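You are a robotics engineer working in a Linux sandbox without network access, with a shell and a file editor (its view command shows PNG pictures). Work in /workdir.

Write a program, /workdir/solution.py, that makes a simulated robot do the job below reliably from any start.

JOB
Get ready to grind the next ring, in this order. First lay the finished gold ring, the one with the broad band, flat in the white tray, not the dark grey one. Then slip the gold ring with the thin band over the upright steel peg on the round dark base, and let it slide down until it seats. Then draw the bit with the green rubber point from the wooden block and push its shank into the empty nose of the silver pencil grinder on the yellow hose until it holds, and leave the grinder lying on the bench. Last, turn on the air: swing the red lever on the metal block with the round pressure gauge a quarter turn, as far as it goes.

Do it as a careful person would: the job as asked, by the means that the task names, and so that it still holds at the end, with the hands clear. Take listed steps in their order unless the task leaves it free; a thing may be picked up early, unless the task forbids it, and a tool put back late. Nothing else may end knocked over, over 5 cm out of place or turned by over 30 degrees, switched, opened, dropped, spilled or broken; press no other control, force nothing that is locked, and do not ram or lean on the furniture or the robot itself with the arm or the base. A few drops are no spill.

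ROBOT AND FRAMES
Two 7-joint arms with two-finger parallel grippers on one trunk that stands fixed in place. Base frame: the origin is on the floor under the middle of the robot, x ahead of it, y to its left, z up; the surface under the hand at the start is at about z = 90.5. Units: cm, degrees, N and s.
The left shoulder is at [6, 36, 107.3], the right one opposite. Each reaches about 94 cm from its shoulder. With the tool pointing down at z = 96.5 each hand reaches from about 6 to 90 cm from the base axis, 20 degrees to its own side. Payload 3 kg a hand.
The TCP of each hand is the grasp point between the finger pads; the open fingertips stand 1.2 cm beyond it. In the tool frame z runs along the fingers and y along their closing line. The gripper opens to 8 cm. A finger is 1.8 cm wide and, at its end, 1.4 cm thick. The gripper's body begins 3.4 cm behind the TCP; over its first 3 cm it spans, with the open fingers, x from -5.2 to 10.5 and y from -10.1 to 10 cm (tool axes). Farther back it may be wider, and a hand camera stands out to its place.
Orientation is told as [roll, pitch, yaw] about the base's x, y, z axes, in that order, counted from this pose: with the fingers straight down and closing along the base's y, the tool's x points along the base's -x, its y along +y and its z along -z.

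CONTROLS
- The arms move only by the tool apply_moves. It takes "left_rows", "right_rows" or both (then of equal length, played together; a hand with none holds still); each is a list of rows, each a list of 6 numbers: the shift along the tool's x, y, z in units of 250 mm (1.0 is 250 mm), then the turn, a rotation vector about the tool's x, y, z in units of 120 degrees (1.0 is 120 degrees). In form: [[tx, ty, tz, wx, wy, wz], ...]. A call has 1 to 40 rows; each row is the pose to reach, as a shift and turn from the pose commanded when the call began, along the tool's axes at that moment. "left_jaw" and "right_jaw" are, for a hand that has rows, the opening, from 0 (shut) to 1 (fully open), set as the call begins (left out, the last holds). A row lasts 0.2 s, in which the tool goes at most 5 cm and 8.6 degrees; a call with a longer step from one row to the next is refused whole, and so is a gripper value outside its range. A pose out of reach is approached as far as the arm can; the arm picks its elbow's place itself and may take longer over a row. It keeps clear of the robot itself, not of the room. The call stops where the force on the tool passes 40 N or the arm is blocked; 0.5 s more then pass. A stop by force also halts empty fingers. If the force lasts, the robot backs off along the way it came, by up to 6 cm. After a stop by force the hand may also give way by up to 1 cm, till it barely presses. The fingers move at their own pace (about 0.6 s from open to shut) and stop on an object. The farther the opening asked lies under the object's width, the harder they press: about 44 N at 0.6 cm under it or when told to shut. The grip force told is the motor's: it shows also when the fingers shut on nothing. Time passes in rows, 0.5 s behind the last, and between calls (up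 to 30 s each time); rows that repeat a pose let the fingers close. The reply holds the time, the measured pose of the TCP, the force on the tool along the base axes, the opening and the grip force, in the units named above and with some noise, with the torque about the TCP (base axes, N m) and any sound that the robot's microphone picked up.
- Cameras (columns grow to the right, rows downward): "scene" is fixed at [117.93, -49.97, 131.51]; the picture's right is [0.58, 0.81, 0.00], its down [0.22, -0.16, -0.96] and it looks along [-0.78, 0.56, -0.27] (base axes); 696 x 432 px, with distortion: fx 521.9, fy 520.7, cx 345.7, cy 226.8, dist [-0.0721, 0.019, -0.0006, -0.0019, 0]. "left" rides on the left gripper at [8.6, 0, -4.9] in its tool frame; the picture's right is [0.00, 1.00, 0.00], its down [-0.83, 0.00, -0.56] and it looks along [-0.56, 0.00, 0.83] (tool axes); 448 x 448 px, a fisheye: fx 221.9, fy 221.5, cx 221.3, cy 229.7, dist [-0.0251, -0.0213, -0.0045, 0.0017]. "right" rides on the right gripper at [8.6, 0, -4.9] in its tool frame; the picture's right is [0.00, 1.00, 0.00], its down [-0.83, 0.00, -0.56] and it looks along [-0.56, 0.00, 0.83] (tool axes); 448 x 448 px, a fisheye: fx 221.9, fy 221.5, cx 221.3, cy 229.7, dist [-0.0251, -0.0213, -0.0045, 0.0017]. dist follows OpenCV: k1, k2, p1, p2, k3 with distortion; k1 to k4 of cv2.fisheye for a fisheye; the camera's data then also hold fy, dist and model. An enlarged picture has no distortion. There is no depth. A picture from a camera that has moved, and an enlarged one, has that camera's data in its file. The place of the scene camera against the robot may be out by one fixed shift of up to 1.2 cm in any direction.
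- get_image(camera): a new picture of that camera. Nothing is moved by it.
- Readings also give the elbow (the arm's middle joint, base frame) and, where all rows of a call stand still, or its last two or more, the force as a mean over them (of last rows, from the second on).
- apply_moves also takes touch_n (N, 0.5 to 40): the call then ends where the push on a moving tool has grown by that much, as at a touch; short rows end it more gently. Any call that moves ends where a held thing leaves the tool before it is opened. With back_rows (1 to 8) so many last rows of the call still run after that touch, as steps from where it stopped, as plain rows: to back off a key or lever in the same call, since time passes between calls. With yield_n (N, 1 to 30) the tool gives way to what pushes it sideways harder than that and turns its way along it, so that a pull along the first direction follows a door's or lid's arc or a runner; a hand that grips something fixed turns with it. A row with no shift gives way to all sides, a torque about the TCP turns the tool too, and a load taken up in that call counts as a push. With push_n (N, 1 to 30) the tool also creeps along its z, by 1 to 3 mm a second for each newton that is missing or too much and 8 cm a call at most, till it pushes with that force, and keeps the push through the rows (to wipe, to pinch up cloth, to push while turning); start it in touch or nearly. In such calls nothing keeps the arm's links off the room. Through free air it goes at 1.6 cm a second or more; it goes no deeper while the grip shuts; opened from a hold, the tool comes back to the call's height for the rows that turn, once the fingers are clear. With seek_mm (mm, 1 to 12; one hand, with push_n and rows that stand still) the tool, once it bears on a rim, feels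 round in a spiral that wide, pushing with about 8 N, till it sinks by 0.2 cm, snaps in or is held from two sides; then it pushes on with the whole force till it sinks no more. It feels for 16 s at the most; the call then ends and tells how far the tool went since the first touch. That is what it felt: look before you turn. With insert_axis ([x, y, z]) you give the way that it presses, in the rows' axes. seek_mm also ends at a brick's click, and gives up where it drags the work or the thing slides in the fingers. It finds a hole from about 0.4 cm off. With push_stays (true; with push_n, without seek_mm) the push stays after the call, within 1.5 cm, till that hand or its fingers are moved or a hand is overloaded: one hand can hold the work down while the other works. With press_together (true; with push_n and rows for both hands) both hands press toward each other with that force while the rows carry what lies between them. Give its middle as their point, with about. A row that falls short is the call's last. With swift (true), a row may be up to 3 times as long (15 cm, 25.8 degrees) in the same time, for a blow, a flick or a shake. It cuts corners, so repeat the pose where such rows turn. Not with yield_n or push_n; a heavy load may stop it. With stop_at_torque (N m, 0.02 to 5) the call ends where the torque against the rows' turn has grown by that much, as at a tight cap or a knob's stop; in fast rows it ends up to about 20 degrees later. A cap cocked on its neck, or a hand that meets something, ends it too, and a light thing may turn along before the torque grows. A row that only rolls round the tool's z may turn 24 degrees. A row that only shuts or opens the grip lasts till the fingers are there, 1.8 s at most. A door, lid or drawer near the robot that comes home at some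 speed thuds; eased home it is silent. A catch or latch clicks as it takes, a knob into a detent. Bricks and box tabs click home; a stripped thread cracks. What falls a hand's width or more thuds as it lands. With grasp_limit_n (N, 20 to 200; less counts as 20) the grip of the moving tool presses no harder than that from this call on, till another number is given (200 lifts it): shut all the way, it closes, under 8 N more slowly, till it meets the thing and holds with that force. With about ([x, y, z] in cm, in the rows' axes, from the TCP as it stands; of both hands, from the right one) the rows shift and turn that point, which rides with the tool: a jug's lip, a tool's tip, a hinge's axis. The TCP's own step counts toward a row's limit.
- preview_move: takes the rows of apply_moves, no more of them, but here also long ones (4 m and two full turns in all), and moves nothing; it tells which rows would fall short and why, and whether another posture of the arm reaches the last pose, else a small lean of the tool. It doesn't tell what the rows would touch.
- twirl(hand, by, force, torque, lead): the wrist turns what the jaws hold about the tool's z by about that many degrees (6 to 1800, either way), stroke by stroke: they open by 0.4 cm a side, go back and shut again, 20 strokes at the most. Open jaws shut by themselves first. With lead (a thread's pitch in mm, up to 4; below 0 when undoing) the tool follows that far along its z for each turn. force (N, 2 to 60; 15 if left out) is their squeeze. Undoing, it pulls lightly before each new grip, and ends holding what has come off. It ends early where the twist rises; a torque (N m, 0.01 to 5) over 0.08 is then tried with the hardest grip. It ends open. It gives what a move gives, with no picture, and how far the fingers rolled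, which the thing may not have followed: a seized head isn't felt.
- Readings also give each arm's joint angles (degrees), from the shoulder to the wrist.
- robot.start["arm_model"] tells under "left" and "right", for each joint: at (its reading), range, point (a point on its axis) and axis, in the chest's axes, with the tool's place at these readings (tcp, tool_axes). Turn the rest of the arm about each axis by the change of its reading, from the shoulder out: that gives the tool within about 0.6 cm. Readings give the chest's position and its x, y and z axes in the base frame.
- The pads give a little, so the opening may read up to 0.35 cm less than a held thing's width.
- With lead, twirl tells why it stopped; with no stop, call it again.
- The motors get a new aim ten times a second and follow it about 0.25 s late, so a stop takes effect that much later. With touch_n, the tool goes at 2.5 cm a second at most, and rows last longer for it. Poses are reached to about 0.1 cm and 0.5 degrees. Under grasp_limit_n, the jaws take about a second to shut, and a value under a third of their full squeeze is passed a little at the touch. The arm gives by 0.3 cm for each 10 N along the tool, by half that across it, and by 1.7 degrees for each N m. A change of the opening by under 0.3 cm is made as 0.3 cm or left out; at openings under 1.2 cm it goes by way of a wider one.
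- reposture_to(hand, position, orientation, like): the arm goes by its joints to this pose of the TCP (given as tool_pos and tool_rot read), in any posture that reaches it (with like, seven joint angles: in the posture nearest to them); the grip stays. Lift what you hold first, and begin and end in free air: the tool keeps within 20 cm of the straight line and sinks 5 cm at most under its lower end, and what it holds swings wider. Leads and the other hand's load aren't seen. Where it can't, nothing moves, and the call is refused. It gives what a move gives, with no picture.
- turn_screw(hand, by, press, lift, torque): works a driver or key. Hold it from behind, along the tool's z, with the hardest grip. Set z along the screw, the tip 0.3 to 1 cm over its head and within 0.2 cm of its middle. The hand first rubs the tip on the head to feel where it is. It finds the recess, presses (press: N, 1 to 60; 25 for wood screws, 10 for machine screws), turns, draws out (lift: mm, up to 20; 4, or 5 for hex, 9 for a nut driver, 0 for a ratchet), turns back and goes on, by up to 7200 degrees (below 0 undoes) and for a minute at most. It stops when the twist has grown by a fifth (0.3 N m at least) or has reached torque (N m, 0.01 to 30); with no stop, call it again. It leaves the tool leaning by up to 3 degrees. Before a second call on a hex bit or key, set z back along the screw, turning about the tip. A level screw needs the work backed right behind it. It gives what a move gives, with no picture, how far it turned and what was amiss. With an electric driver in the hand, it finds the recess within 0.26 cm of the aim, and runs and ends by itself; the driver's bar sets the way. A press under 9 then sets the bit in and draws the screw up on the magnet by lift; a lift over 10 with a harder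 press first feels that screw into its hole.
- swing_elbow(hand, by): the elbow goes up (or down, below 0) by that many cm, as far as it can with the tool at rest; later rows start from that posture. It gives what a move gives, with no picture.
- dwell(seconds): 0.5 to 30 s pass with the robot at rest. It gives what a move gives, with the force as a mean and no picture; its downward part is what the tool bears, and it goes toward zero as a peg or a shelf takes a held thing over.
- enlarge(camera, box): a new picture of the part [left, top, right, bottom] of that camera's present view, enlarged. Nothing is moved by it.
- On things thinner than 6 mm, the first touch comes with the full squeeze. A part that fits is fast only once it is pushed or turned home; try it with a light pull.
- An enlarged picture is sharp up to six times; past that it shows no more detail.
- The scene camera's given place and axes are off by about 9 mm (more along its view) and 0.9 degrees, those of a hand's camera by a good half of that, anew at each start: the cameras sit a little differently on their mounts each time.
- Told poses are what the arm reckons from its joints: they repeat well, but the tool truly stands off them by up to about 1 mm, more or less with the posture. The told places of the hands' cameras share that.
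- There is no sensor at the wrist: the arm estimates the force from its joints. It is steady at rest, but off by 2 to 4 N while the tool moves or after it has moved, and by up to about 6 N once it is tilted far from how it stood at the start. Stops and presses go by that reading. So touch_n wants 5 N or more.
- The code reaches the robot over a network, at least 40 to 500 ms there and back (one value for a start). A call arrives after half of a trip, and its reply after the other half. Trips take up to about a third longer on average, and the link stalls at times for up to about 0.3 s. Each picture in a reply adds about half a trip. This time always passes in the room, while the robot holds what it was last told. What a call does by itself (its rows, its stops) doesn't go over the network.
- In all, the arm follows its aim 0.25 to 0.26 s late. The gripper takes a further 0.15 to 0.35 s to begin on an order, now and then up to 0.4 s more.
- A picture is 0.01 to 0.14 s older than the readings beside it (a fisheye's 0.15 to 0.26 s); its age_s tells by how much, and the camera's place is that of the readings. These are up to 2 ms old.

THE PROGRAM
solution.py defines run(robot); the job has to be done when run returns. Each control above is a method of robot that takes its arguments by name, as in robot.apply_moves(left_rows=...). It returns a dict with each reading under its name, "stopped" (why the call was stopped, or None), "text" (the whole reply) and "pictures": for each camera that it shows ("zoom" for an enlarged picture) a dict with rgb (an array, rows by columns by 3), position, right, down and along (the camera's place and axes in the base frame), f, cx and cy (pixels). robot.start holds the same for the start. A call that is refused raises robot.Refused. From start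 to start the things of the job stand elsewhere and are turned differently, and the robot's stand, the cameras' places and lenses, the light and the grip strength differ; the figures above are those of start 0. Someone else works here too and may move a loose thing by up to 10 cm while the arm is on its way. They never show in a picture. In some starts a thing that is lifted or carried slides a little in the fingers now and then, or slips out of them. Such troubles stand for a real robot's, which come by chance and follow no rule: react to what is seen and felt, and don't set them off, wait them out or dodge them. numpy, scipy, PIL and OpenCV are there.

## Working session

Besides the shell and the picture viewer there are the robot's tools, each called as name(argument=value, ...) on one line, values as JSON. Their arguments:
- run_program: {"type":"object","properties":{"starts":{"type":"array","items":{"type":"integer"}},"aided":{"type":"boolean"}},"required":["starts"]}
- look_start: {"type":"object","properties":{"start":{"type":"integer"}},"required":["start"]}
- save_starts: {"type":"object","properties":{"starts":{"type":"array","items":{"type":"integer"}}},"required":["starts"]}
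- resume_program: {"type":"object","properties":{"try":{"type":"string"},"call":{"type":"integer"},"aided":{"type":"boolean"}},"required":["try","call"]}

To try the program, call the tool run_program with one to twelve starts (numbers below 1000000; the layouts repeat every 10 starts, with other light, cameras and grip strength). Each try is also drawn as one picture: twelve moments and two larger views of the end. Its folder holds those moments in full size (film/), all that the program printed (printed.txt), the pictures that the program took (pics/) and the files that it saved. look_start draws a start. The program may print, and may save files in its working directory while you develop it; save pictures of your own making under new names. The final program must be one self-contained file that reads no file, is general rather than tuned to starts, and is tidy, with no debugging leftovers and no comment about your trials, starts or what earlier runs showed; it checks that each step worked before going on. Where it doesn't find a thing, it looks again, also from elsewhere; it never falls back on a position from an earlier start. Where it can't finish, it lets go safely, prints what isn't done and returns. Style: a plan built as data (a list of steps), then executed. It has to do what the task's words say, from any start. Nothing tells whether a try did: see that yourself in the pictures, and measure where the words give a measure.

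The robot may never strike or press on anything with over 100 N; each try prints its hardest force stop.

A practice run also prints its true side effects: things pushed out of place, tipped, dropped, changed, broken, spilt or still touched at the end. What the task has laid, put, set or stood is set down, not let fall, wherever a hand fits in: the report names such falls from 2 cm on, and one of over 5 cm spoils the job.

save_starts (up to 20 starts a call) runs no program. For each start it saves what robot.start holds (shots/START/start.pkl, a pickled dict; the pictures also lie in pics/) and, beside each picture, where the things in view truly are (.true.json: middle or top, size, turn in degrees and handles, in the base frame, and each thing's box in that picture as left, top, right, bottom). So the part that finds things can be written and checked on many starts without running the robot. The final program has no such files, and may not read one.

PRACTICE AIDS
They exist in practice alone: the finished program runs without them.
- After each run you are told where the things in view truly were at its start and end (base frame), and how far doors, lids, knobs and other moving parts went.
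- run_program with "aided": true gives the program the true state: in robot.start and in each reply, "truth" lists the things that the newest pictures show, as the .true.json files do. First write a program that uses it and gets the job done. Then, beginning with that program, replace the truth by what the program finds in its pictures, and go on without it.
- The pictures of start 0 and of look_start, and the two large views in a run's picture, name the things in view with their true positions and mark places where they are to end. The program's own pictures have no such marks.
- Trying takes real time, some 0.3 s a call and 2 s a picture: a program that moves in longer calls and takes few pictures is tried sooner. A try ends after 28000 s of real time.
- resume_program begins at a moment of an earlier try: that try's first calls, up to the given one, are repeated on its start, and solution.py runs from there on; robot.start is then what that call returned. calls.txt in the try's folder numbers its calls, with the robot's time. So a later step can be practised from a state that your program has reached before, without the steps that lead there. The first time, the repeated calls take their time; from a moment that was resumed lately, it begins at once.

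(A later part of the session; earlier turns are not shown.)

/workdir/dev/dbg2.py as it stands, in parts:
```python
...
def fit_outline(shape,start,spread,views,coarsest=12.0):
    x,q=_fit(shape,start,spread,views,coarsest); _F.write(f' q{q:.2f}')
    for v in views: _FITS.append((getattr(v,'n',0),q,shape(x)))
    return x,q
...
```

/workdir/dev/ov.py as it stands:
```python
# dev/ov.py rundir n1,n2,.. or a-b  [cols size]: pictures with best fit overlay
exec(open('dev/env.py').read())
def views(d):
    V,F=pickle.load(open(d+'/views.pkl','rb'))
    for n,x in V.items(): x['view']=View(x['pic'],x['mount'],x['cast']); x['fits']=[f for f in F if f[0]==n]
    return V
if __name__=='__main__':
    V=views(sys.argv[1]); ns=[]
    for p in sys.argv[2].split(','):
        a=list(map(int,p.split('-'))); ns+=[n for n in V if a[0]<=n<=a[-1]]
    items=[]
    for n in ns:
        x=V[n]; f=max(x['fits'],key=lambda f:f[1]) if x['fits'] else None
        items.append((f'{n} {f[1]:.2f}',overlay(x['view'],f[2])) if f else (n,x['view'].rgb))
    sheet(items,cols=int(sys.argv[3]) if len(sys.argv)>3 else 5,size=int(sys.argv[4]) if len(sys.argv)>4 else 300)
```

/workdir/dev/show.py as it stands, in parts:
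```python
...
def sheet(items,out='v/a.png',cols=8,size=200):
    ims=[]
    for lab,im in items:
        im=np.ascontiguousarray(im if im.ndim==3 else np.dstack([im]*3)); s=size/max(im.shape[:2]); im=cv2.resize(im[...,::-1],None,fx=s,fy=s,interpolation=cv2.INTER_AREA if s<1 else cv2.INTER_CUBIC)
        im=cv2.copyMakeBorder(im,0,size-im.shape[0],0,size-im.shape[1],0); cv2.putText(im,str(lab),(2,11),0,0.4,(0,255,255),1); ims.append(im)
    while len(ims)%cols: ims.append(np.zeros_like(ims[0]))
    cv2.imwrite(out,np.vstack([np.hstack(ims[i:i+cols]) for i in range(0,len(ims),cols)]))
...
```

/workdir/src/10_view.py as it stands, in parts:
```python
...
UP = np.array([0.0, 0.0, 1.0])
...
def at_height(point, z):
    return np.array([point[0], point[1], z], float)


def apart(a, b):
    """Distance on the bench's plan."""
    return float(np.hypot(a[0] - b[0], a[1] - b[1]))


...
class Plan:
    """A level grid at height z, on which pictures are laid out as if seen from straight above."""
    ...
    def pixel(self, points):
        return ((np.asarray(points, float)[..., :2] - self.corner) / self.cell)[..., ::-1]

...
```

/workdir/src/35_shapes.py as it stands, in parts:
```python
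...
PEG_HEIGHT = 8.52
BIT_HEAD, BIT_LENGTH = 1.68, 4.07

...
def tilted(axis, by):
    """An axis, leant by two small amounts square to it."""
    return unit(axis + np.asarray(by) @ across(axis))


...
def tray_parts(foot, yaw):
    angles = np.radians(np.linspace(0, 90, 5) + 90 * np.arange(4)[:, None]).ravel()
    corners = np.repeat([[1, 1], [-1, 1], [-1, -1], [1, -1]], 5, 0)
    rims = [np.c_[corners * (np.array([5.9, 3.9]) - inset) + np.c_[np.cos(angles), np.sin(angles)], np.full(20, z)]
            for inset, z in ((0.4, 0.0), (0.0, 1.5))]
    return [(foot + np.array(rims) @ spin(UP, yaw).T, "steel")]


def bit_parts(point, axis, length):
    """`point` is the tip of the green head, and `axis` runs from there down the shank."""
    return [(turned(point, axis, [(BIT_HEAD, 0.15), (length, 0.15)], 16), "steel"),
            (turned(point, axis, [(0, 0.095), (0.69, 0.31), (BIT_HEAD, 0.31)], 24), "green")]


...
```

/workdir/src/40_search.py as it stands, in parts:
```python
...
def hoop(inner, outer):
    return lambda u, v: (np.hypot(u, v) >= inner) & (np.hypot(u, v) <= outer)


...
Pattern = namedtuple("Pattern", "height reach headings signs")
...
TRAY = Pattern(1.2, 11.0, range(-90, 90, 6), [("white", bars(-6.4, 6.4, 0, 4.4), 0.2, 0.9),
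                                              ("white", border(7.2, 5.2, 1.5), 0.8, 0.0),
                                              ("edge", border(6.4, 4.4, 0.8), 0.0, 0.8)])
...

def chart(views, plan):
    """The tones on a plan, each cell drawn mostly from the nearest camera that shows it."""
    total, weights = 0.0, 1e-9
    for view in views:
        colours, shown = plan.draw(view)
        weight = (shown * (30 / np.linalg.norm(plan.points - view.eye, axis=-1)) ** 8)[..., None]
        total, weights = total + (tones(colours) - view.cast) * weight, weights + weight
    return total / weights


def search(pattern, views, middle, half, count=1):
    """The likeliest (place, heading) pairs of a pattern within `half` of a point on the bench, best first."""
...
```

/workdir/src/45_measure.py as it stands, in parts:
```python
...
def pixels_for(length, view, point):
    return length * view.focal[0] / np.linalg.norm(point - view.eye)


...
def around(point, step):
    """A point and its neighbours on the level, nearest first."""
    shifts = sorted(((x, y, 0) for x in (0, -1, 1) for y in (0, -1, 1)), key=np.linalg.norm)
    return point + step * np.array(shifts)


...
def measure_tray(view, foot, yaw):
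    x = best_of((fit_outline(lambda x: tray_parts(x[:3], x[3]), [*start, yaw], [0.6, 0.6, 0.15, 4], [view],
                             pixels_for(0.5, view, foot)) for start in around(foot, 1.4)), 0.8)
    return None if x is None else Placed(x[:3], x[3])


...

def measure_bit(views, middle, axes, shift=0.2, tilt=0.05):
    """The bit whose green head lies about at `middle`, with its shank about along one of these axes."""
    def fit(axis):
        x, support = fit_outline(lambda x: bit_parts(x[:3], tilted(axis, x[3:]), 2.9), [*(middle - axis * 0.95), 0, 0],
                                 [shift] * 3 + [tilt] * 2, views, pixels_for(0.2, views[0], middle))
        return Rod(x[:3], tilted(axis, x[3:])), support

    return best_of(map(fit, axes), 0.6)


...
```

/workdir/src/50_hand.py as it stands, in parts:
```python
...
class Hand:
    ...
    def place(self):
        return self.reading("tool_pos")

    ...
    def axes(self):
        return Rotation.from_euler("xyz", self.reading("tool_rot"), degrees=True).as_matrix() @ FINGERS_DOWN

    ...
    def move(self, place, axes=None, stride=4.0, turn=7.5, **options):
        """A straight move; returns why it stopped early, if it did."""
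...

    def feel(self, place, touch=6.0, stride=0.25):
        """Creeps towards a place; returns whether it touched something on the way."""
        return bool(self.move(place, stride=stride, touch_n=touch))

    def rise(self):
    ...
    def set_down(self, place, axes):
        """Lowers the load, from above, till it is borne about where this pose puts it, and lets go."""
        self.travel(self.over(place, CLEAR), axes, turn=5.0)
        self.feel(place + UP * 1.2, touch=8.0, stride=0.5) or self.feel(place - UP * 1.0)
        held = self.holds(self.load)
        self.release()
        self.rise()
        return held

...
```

```bash
cd /workdir && grep -n '!!!' runs/016_start3*/dbg.txt | cut -c1-200; echo; grep -n -B22 -A8 'held thing left' runs/016_start31/dbg.txt | cut -c1-190 | head -60; echo; grep -n -B8 -A6 '40 N\|passed' runs/016_start38/dbg.txt | cut -c1-260; grep -n -B1 measure_tray runs/016_start39/dbg.txt | cut -c1-200
```

```text
runs/016_start31/dbg.txt:204:!!! the left hand stopped: stopped in row 4 (left hand): the held thing left the tool; the commanded pose is now the measured one
runs/016_start31/dbg.txt:264:!!! the green bit can't be found
runs/016_start31/dbg.txt:316:!!! the green bit can't be found
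runs/016_start31/dbg.txt:368:!!! the green bit can't be found
runs/016_start31/dbg.txt:426:!!! the green bit can't be found

181-127 enlarge {'camera': 'left', 'box': [171, 204, 271, 304]}
182- q0.95    measure_bit ([76.27 14.2  95.6 ] [-0.05 -0.05 -1.  ])
183-128 L {'left_rows': 2} [76.23, 14.16, 97.45] [0.0, -21.5, -17.3] F[-0.2, 1.5, -1.0] w2.45   t 191.3
184-129 L {'left_rows': 2} [76.22, 14.15, 97.32] [0.0, -21.5, -17.3] F[-1.2, 1.1, -0.4] w2.45   t 192.4
185-130 L {'left_rows': 2} [76.22, 14.15, 97.34] [0.0, -21.5, -17.3] F[-1.3, 0.9, -0.4] w2.45   t 193.4
186-131 L {'touch_n': 8.0, 'left_rows': 8} [76.25, 14.16, 94.81] [0.0, -21.5, -17.3] F[-0.4, 0.8, -0.5] w2.45   t 195.7
187-132 L {'left_rows': 3, 'left_jaw': 0.0} [76.24, 14.17, 94.92] [0.1, -21.5, -17.3] F[0.3, 1.4, 0.9] w0.53   t 197.4
188-133 L {'left_rows': 8} [76.28, 14.17, 97.89] [0.0, -21.5, -17.3] F[-0.2, 0.0, -0.6] w0.53   t 199.6
189-134 L {'left_rows': 5} [76.28, 14.19, 104.01] [0.1, -21.5, -17.3] F[0.5, 1.9, -1.1] w0.53   t 201.3
190-135 L {'left_rows': 12} [56.09, 32.0, 103.84] [0.1, -21.5, -17.3] F[-0.1, 2.0, -2.0] w0.53   t 204.4
191-    search (([65.   -1.25 91.47] 357) ([ 65.25 -24.25  91.47] 297))
192-136 R {'right_rows': 11, 'right_jaw': 0.42} [60.2, -0.98, 106.6] [0.0, 14.9, -2.8] F[0.3, -0.4, 0.2] w3.38   t 209.7
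193-137 enlarge {'camera': 'right', 'box': [120, 108, 320, 308]}
194-    search (([65.25 -0.75 91.47] 357))
195- q0.93    measure_grinder ([65.05 -0.6  91.42] [ 1.   -0.04  0.  ])
196-138 R {'right_rows': 5} [58.19, -0.29, 95.6] [0.2, 0.3, -2.3] F[0.2, -0.5, -0.3] w3.38   t 212.9
197-139 R {'touch_n': 6.0, 'right_rows': 12} [58.35, -0.35, 91.73] [0.1, 0.3, -2.4] F[-0.1, -1.1, 0.6] w3.38 stopped in row 12 (right hand): the force on the tool changed by as much as was a
198-140 R {'right_rows': 2} [58.35, -0.33, 91.82] [0.2, 0.3, -2.3] F[-0.2, -0.3, -1.0] w3.38   t 217.2
199-141 R {'right_rows': 3, 'right_jaw': 0.0} [58.35, -0.33, 91.82] [0.2, 0.3, -2.3] F[-0.2, -0.4, -0.8] w1.48   t 218.9
200-142 R {'right_rows': 5} [58.32, -0.28, 97.84] [0.2, 0.3, -2.4] F[0.8, -0.7, -0.8] w1.48   t 220.5
201-143 R {'right_rows': 21} [56.15, 1.87, 103.04] [-0.1, -35.1, 89.8] F[-0.1, -0.8, -2.5] w1.48   t 225.4
202-144 L {'left_rows': 9} [56.15, 17.63, 113.83] [-56.9, -13.1, 19.1] F[0.4, 0.1, -0.6] w0.53   t 227.9
203:145 L {'left_rows': 4} [56.19, 13.26, 110.63] [-56.3, -13.3, 19.0] F[-0.1, 1.6, -0.6] w0.0 stopped in row 4 (left hand): the held thing left the tool; the commanded pose is now the measu
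204:!!! the left hand stopped: stopped in row 4 (left hand): the held thing left the tool; the commanded pose is now the measured one
205-146 L {'left_rows': 5} [56.2, 16.11, 112.63] [-56.3, -13.3, 18.9] F[0.3, -0.5, -1.1] w0.0   t 230.8
206-147 R {'right_rows': 21} [58.29, -0.36, 102.03] [0.1, 0.2, -2.3] F[-0.2, -0.6, -1.9] w1.48   t 235.7
207-148 R {'touch_n': 8.0, 'right_rows': 20} [58.44, -0.32, 93.09] [0.1, 0.1, -2.3] F[0.5, -0.5, -0.4] w1.48   t 240.3
208-149 R {'touch_n': 6.0, 'right_rows': 11} [58.34, -0.29, 91.83] [0.1, 0.3, -2.2] F[1.3, -1.3, -1.1] w1.48 stopped in row 8 (right hand): the force on the tool changed by as much as was as
209-150 R {'right_rows': 3, 'right_jaw': 0.35} [58.34, -0.3, 91.82] [0.1, 0.3, -2.2] F[1.2, -1.1, -0.5] w2.77   t 244.1
210-151 R {'right_rows': 7} [58.31, -0.33, 102.05] [0.1, 0.3, -2.2] F[0.1, -1.1, 0.7] w2.77   t 246.2
211-152 R {'right_rows': 3} [58.27, -0.35, 107.1] [0.1, 0.3, -2.2] F[0.2, 0.0, -0.3] w2.77   t 247.5
212-153 R {'right_rows': 11} [41.97, -29.93, 121.93] [0.1, -0.3, 0.0] F[1.1, -0.4, 0.4] w2.77   t 250.3

162-116 L {'left_rows': 5} [76.01, 4.19, 104.06] [0.3, -21.8, -24.3] F[-2.5, -0.3, -0.3] w0.57   t 172.9
163-117 L {'left_rows': 15} [56.09, 32.03, 103.99] [0.3, -21.8, -24.3] F[-3.0, -0.6, -0.7] w0.57   t 176.6
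164-    search (([ 65.   -11.    91.44] 357) ([ 60.5  -39.    91.44] 258))
165-118 R {'right_rows': 9, 'right_jaw': 0.42} [60.26, -10.83, 106.5] [0.0, 15.1, -3.0] F[-1.6, 1.8, 1.6] w3.4   t 181.5
166-119 enlarge {'camera': 'right', 'box': [118, 102, 318, 302]}
167-    search (([ 65.   -10.75  91.44] 357))
168- q0.91    measure_grinder ([ 65.21 -10.67  91.24] [ 1.   -0.05  0.01])
169-120 R {'right_rows': 5} [58.4, -10.28, 95.63] [0.2, 0.1, -3.1] F[-0.2, 1.4, 0.0] w3.4   t 184.9
170:121 R {'touch_n': 6.0, 'right_rows': 12} [58.4, -10.4, 91.74] [0.1, 0.1, -3.1] F[-2.4, 2.9, 2.2] w3.4 stopped in row 12 (right hand): the force on the tool passed its limit at 40 N (the readings are from after the stop); the commanded pose is now the measu
171-122 R {'right_rows': 2} [58.41, -10.42, 91.84] [0.2, 0.1, -3.1] F[-1.4, 2.3, 0.9] w3.4   t 188.9
172-123 R {'right_rows': 3, 'right_jaw': 0.0} [58.41, -10.41, 91.84] [0.2, 0.1, -3.2] F[-1.5, 2.1, 0.9] w1.49   t 190.6
173-124 R {'right_rows': 5} [58.38, -10.43, 97.8] [0.2, 0.1, -3.2] F[-0.5, 0.0, -0.7] w1.49   t 192.2
174-125 R {'right_rows': 21} [56.14, -8.1, 103.11] [0.1, -34.8, 89.9] F[-0.4, -1.3, 0.0] w1.49   t 197.1
175-126 L {'left_rows': 10} [56.14, 7.88, 113.66] [-56.7, -12.7, 18.8] F[-3.9, 2.8, -3.3] w0.57   t 199.8
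176-127 L {'left_rows': 4} [56.15, 3.4, 110.42] [-56.8, -13.1, 18.7] F[-2.8, 2.1, -2.0] w0.57   t 201.2
78-    search (([50.75 50.25 91.66] -90))
79: q0.90 q0.90 q0.98    measure_tray ([50.85 50.58 89.82] -89.55)
--
89-    search (([50.85 50.58 91.66] -90))
90: q0.87 q0.87 q0.95 q0.86 q1.00    measure_tray ([52.6  49.67 90.37] -89.78)
```

View /workdir/runs/016_start31/film.png

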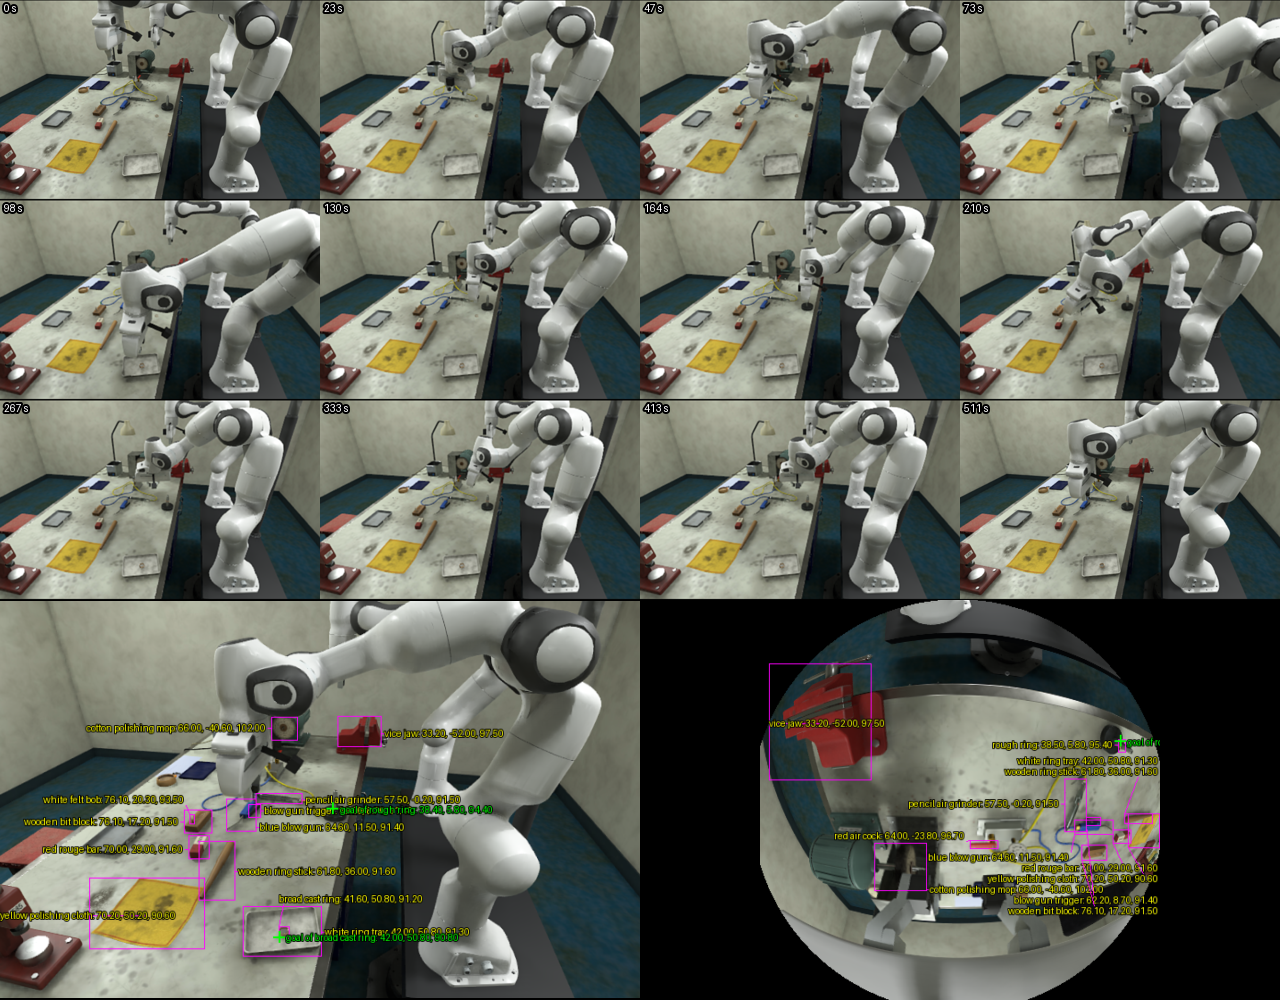

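```bash
cd /workdir && sed -n 213,266p runs/016_start31/dbg.txt | cut -c1-150
```

```text
154 L {'left_rows': 10} [39.97, 41.03, 117.09] [0.1, 9.8, 0.2] F[0.5, 0.6, 0.3] w0.0   t 253.1
155 get_image {'camera': 'left'}
156 L {'left_rows': 8} [39.94, 16.93, 116.96] [-0.1, 10.3, -0.3] F[-0.9, 0.0, 0.2] w0.0   t 255.6
157 get_image {'camera': 'left'}
158 L {'left_rows': 7} [40.01, -4.99, 117.02] [0.2, 9.9, 0.3] F[-0.2, -0.7, 0.4] w0.0   t 258.1
159 get_image {'camera': 'left'}
160 L {'left_rows': 8} [64.09, 4.95, 116.98] [-0.2, -5.0, -0.2] F[-0.5, -0.2, -0.7] w0.0   t 260.7
161 get_image {'camera': 'left'}
162 L {'left_rows': 9} [59.96, 32.99, 117.01] [0.1, -5.0, 0.2] F[-0.6, 0.2, -1.4] w0.0   t 263.4
163 get_image {'camera': 'left'}
    search (([50.3  -0.46 94.69] 0))
164 L {'left_rows': 12, 'left_jaw': 0.31} [47.88, 1.38, 102.99] [0.1, -15.2, -74.5] F[0.9, 0.0, -1.4] w2.5   t 267.1
165 enlarge {'camera': 'left', 'box': [194, 170, 302, 278]}
166 L {'left_rows': 11, 'left_jaw': 0.31} [48.05, 1.48, 103.01] [0.1, -15.0, -4.6] F[0.7, 0.9, -0.9] w2.5   t 270.2
167 enlarge {'camera': 'left', 'box': [143, 169, 251, 277]}
    green_spot [49.54 -1.17 90.96]
 q0.51    measure_bit None
168 L {'left_rows': 13} [43.92, 44.05, 115.99] [0.0, 10.2, 0.0] F[0.7, -0.8, -0.4] w2.5   t 274.0
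169 get_image {'camera': 'left'}
170 L {'left_rows': 8} [44.07, 19.98, 116.0] [0.2, 10.2, 0.1] F[-0.8, 1.0, -1.2] w2.5   t 276.6
171 get_image {'camera': 'left'}
172 L {'left_rows': 7} [43.95, -2.0, 116.04] [-0.1, 9.6, 0.1] F[-1.6, 0.4, -1.3] w2.5   t 279.0
173 get_image {'camera': 'left'}
174 L {'left_rows': 8} [68.05, 7.97, 115.94] [0.0, -4.9, -0.3] F[0.0, 0.0, -1.7] w2.5   t 281.7
175 get_image {'camera': 'left'}
176 L {'left_rows': 9} [63.93, 35.98, 115.98] [-0.1, -5.0, 0.1] F[-0.9, -0.1, 0.9] w2.5   t 284.5
177 get_image {'camera': 'left'}
    search (([47.78 -1.3  94.69] 0))
178 L {'left_rows': 12, 'left_jaw': 0.31} [45.51, 0.62, 103.0] [-0.2, -15.0, -76.9] F[-0.4, 0.0, -0.3] w2.5   t 288.1
179 enlarge {'camera': 'left', 'box': [193, 170, 301, 278]}
180 L {'left_rows': 11, 'left_jaw': 0.31} [45.55, 0.76, 102.94] [0.2, -15.1, -6.5] F[0.3, 0.0, -0.2] w2.5   t 291.2
181 enlarge {'camera': 'left', 'box': [143, 171, 251, 279]}
    green_spot [49.52 -1.16 90.95]
 q0.55    measure_bit None
182 L {'left_rows': 14} [48.14, 50.05, 113.95] [-0.2, 10.0, 0.0] F[-0.9, 0.6, -0.2] w2.5   t 295.2
183 get_image {'camera': 'left'}
184 L {'left_rows': 8} [47.89, 25.92, 113.97] [-0.1, 10.0, 0.0] F[-1.2, 0.3, -2.8] w2.5   t 297.7
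185 get_image {'camera': 'left'}
186 L {'left_rows': 7} [47.95, 4.01, 113.86] [0.1, 10.0, -0.3] F[1.1, 0.8, -1.6] w2.5   t 300.0
187 get_image {'camera': 'left'}
188 L {'left_rows': 8} [72.03, 14.12, 114.02] [0.1, -4.9, 0.2] F[0.0, -0.8, -0.8] w2.5   t 302.6
189 get_image {'camera': 'left'}
190 L {'left_rows': 9} [67.98, 42.02, 114.03] [0.0, -5.0, 0.1] F[0.1, 1.5, -0.2] w2.5   t 305.4
191 get_image {'camera': 'left'}
    search (([48.26 -0.58 94.69] 0))
192 L {'left_rows': 13, 'left_jaw': 0.31} [45.83, 1.34, 103.01] [0.1, -15.0, -76.0] F[0.2, 0.3, 0.3] w2.5   t 309.3
193 enlarge {'camera': 'left', 'box': [194, 170, 302, 278]}
194 L {'left_rows': 11, 'left_jaw': 0.31} [46.12, 1.44, 102.91] [0.1, -14.9, -5.8] F[-0.7, 1.0, -0.1] w2.5   t 312.4
195 enlarge {'camera': 'left', 'box': [142, 169, 252, 279]}
    green_spot [49.54 -1.21 90.91]
 q0.51    measure_bit None
!!! the green bit can't be found
196 L {'left_rows': 12} [40.03, 41.07, 116.91] [-0.4, 9.6, -0.2] F[-0.1, -0.5, -0.9] w2.5   t 316.0
197 get_image {'camera': 'left'}
```

```bash
cd /workdir && python3 dev/ov.py runs/016_start31 159,165,167,161 4 448
```

```text
(no output)
```

View /workdir/v/a.png

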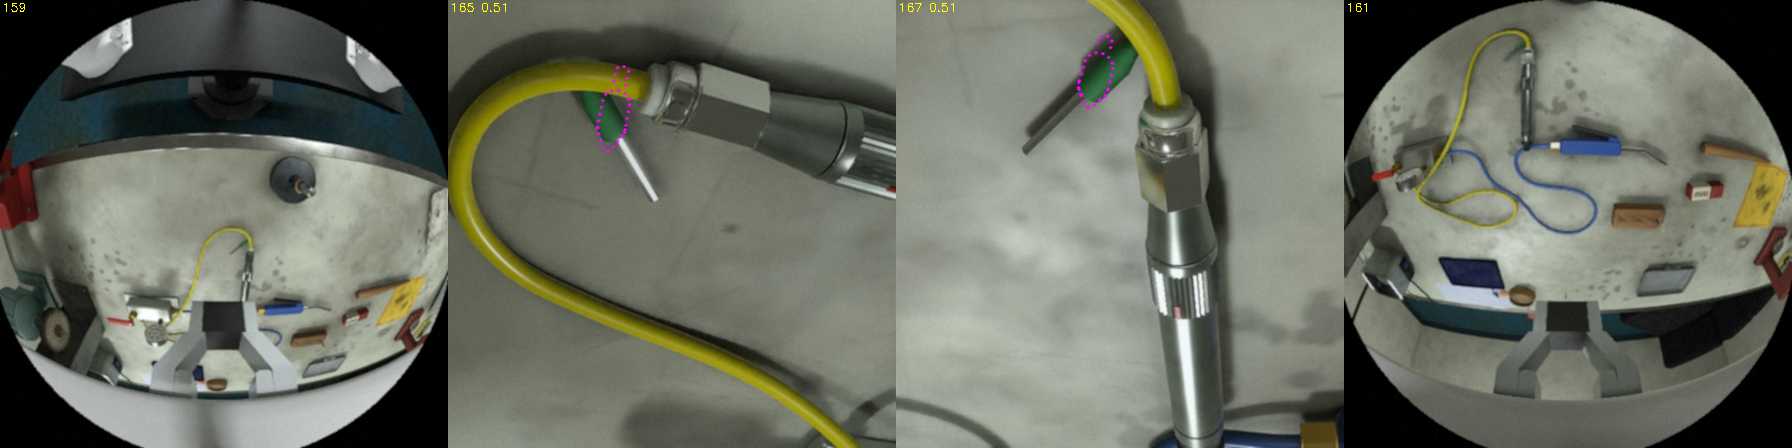

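```bash
cd /workdir
cat > dev/t_tray.py <<'E'
exec(open('dev/ov.py').read().split("if __name__")[0])
import re
T={30:(50.7,46.4),31:(41.9,50.5),32:(53,48.7),33:(43.1,42.1),34:(51.1,47.1),35:(47.9,37.8),36:(46.1,33.8),37:(50,41.6),38:(48.2,33),39:(52.6,49.6)}
for d in sorted(glob.glob('runs/01[56]_start*')):
    s=int(d.split('start')[-1]); V=views(d)
    for n,x in V.items():
        if x['fits'] and len(x['fits'][0][2])==1 and x['fits'][0][2][0][0].shape==(2,20,3):
            v=x['view']; mid=np.r_[x['place'][:2],x['bench']]
            p,yaw=search(TRAY,[v],mid,3.0)[0]; foot=at_height(p,x['bench'])
            fits=[fit_outline(lambda x: tray_parts(x[:3], x[3]), [*st, yaw], [0.6, 0.6, 0.04, 4], [v], pixels_for(0.5, v, foot)) for st in around(foot,1.4)]
            print(s,n,f"b{x['bench']:.2f}",' '.join(f'{apart(f[0],T[s]):.1f}/{f[1]:.2f}' for f in fits), '->', f'{apart(max(fits,key=lambda f:f[1])[0],T[s]):.1f}')
E
python3 dev/t_tray.py
```

```text
30 61 b90.55 0.0/1.00 0.0/1.00 1.9/0.64 2.2/0.63 0.0/1.00 2.2/0.63 2.4/0.42 0.0/1.00 1.1/0.68 -> 0.0
30 69 b90.55 1.7/0.83 0.1/1.00 2.1/0.68 1.7/0.83 0.1/1.00 2.4/0.60 2.6/0.44 0.1/1.00 1.1/0.68 -> 0.1
31 57 b90.49 2.0/0.70 2.0/0.71 2.3/0.63 2.3/0.62 0.1/1.00 2.9/0.55 2.8/0.59 0.1/1.00 1.1/0.78 -> 0.1
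31 65 b90.49 1.9/0.68 1.9/0.68 2.3/0.64 2.3/0.62 0.3/1.00 1.9/0.68 2.6/0.52 0.3/1.00 0.3/1.00 -> 0.3
32 61 b90.46 0.2/1.00 0.2/1.00 0.2/1.00 2.2/0.75 0.2/1.00 2.2/0.75 2.0/0.80 0.2/1.00 0.2/1.00 -> 0.2
32 69 b90.46 0.2/1.00 0.2/1.00 0.2/1.00 0.2/1.00 0.2/1.00 2.2/0.71 2.2/0.71 0.2/1.00 0.2/1.00 -> 0.2
33 58 b90.47 0.2/1.00 0.2/1.00 0.2/1.00 0.2/1.00 0.2/1.00 1.2/0.80 2.2/0.65 0.2/1.00 0.2/1.00 -> 0.2
33 66 b90.47 0.1/1.00 1.2/0.77 0.1/1.00 0.1/1.00 0.1/1.00 1.2/0.79 2.3/0.66 0.1/1.00 0.1/1.00 -> 0.1
34 59 b90.54 1.9/0.90 1.9/0.90 2.2/0.77 2.0/0.90 0.1/1.00 2.0/0.90 2.2/0.77 0.1/1.00 0.1/1.00 -> 0.1
34 67 b90.54 1.9/0.90 1.9/0.90 2.2/0.76 1.9/0.91 0.1/1.00 1.9/0.91 2.2/0.76 0.1/1.00 0.1/1.00 -> 0.1
35 60 b90.45 0.2/0.99 0.2/0.99 0.2/0.99 0.1/0.99 0.1/0.99 0.8/0.59 1.8/0.73 2.0/0.49 0.9/0.72 -> 0.1
35 68 b90.45 0.2/0.99 0.2/0.99 0.0/0.99 0.2/0.99 0.0/0.99 0.0/0.99 1.8/0.73 0.2/0.99 0.8/0.74 -> 0.0
36 61 b90.53 2.0/0.76 2.4/0.75 2.0/0.72 3.3/0.68 0.1/1.00 3.3/0.68 2.6/0.76 0.1/1.00 0.1/1.00 -> 0.1
36 69 b90.53 2.1/0.75 2.0/0.77 2.1/0.74 3.5/0.72 0.1/1.00 3.4/0.70 3.5/0.72 0.1/1.00 0.1/1.00 -> 0.1
37 59 b90.36 0.1/1.00 0.1/1.00 0.1/1.00 0.1/1.00 0.1/1.00 1.6/0.79 0.1/1.00 0.1/1.00 0.1/1.00 -> 0.1
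37 67 b90.36 0.1/0.99 0.1/0.99 0.1/0.99 0.1/1.00 0.1/0.99 1.5/0.77 1.5/0.71 0.1/1.00 2.3/0.44 -> 0.1
38 59 b90.57 0.1/0.99 0.1/0.99 0.1/0.99 0.1/0.99 0.2/0.99 1.2/0.79 1.2/0.83 0.1/0.99 0.1/0.99 -> 0.1
38 67 b90.57 0.2/0.99 0.2/0.99 1.3/0.84 1.1/0.78 1.2/0.81 1.1/0.78 1.3/0.83 0.2/0.99 1.2/0.81 -> 0.2
39 61 b90.46 1.9/0.88 1.9/0.88 2.3/0.75 1.9/0.88 0.2/1.00 1.9/0.88 2.3/0.75 0.2/1.00 1.3/0.73 -> 0.2
39 69 b90.46 2.0/0.87 2.0/0.87 2.4/0.76 2.0/0.88 0.1/1.00 2.0/0.88 2.4/0.76 0.1/1.00 0.1/1.00 -> 0.1
```

```bash
cd /workdir && cp -r src dev/old/src_b016 && python3 - <<'E'
def sub(p,*pairs):
    s=open(p).read()
    for a,b in pairs:
        assert s.count(a)==1,(p,a,s.count(a))
        s=s.replace(a,b)
    open(p,'w').write(s)
sub('src/45_measure.py',
('[0.6, 0.6, 0.15, 4], [view],\n                             pixels_for(0.5, view, foot)) for start in around(foot, 1.4)), 0.8)',
 '[0.6, 0.6, 0.04, 4], [view],\n                             pixels_for(0.5, view, foot)) for start in around(foot, 1.6)), 0.85)'),
('''def measure_bit(views, middle, axes, shift=0.2, tilt=0.05):''','''def measure_bit(views, middle, axes, length, shift, tilt):'''),
('''    """The bit whose green head lies about at `middle`, with its shank about along one of these axes."""
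    def fit(axis):
        x, support = fit_outline(lambda x: bit_parts(x[:3], tilted(axis, x[3:]), 2.9), [*(middle - axis * 0.95), 0, 0],
                                 [shift] * 3 + [tilt] * 2, views, pixels_for(0.2, views[0], middle))
''','''    """The bit whose green head lies about at `middle`, with `length` of it in sight about along one of these axes."""
    def fit(axis):
        x, support = fit_outline(lambda x: bit_parts(x[:3], tilted(axis, x[3:]), length),
                                 [*(middle - axis * 0.95), 0, 0], [shift] * 3 + [tilt] * 2, views,
                                 pixels_for(max(shift, 0.2), views[0], middle))
'''))
sub('src/35_shapes.py',('BIT_HEAD, BIT_LENGTH = 1.68, 4.07','BIT_HEAD, BIT_STANDING, BIT_LENGTH = 1.68, 2.9, 4.07'))
sub('src/40_search.py',('''

def chart(''','''CLEARING = Pattern(0.0, 12.0, [0], [("edge", hoop(0, 6), 0.5, 0.0), ("grey", hoop(0, 9), 0.8, 1.0),
                                    ("dark", hoop(0, 12), 0.25, 0.0), ("white", hoop(0, 9), 0.6, 0.0)])


def chart('''))
sub('src/50_hand.py',
('''    def feel(self, place, touch=6.0, stride=0.25):
        """Creeps towards a place; returns whether it touched something on the way."""
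        return bool(self.move(place, stride=stride, touch_n=touch))
''','''    def feel(self, place, touch=8.0, stride=0.4):
        """Creeps towards a place; returns whether it touched something on the way."""
        return bool(self.move(place, stride=stride, touch_n=touch))

    def touch_down(self, place):
        """Comes down till it touches, which is expected about at this place; returns how far above it that was."""
        if not self.feel(place + UP * 0.7):
            self.feel(place - UP * 0.9, touch=5.0, stride=0.13)
        return self.place[2] - place[2]
'''),
('''        self.feel(place + UP * 1.2, touch=8.0, stride=0.5) or self.feel(place - UP * 1.0)
''','''        self.touch_down(place)
'''))
E
cat > dev/t_clear.py <<'E'
exec(open('dev/ov.py').read().split("if __name__")[0])
items=[]
for d in sorted(glob.glob('runs/01[56]_start*')):
    s=int(d.split('start')[-1]); V=views(d)
    vs=[x['view'] for n,x in V.items() if x['side']=='left' and x['view'].fisheye is not None][:5]; b=[x for x in V.values() if x['side']=='left'][-1]['bench']
    f=search(CLEARING,vs,np.array([50,24,b]),np.array([8,16]),2)
    plan=Plan([55,20],[30,40],0.2,b); im=np.clip(np.exp(chart(vs,plan)[...,2]+vs[0].cast[2]),0,255).astype(np.uint8); im=np.dstack([im]*3)
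    for k,(p,_) in enumerate(f): cv2.circle(im,tuple(plan.pixel(p).astype(int).tolist()),25,(255,0,0) if k==0 else (0,0,255),1)
    items.append((s,im))
sheet(items,cols=5,size=360)
E
python3 dev/t_clear.py
```

```text
(no output)
```

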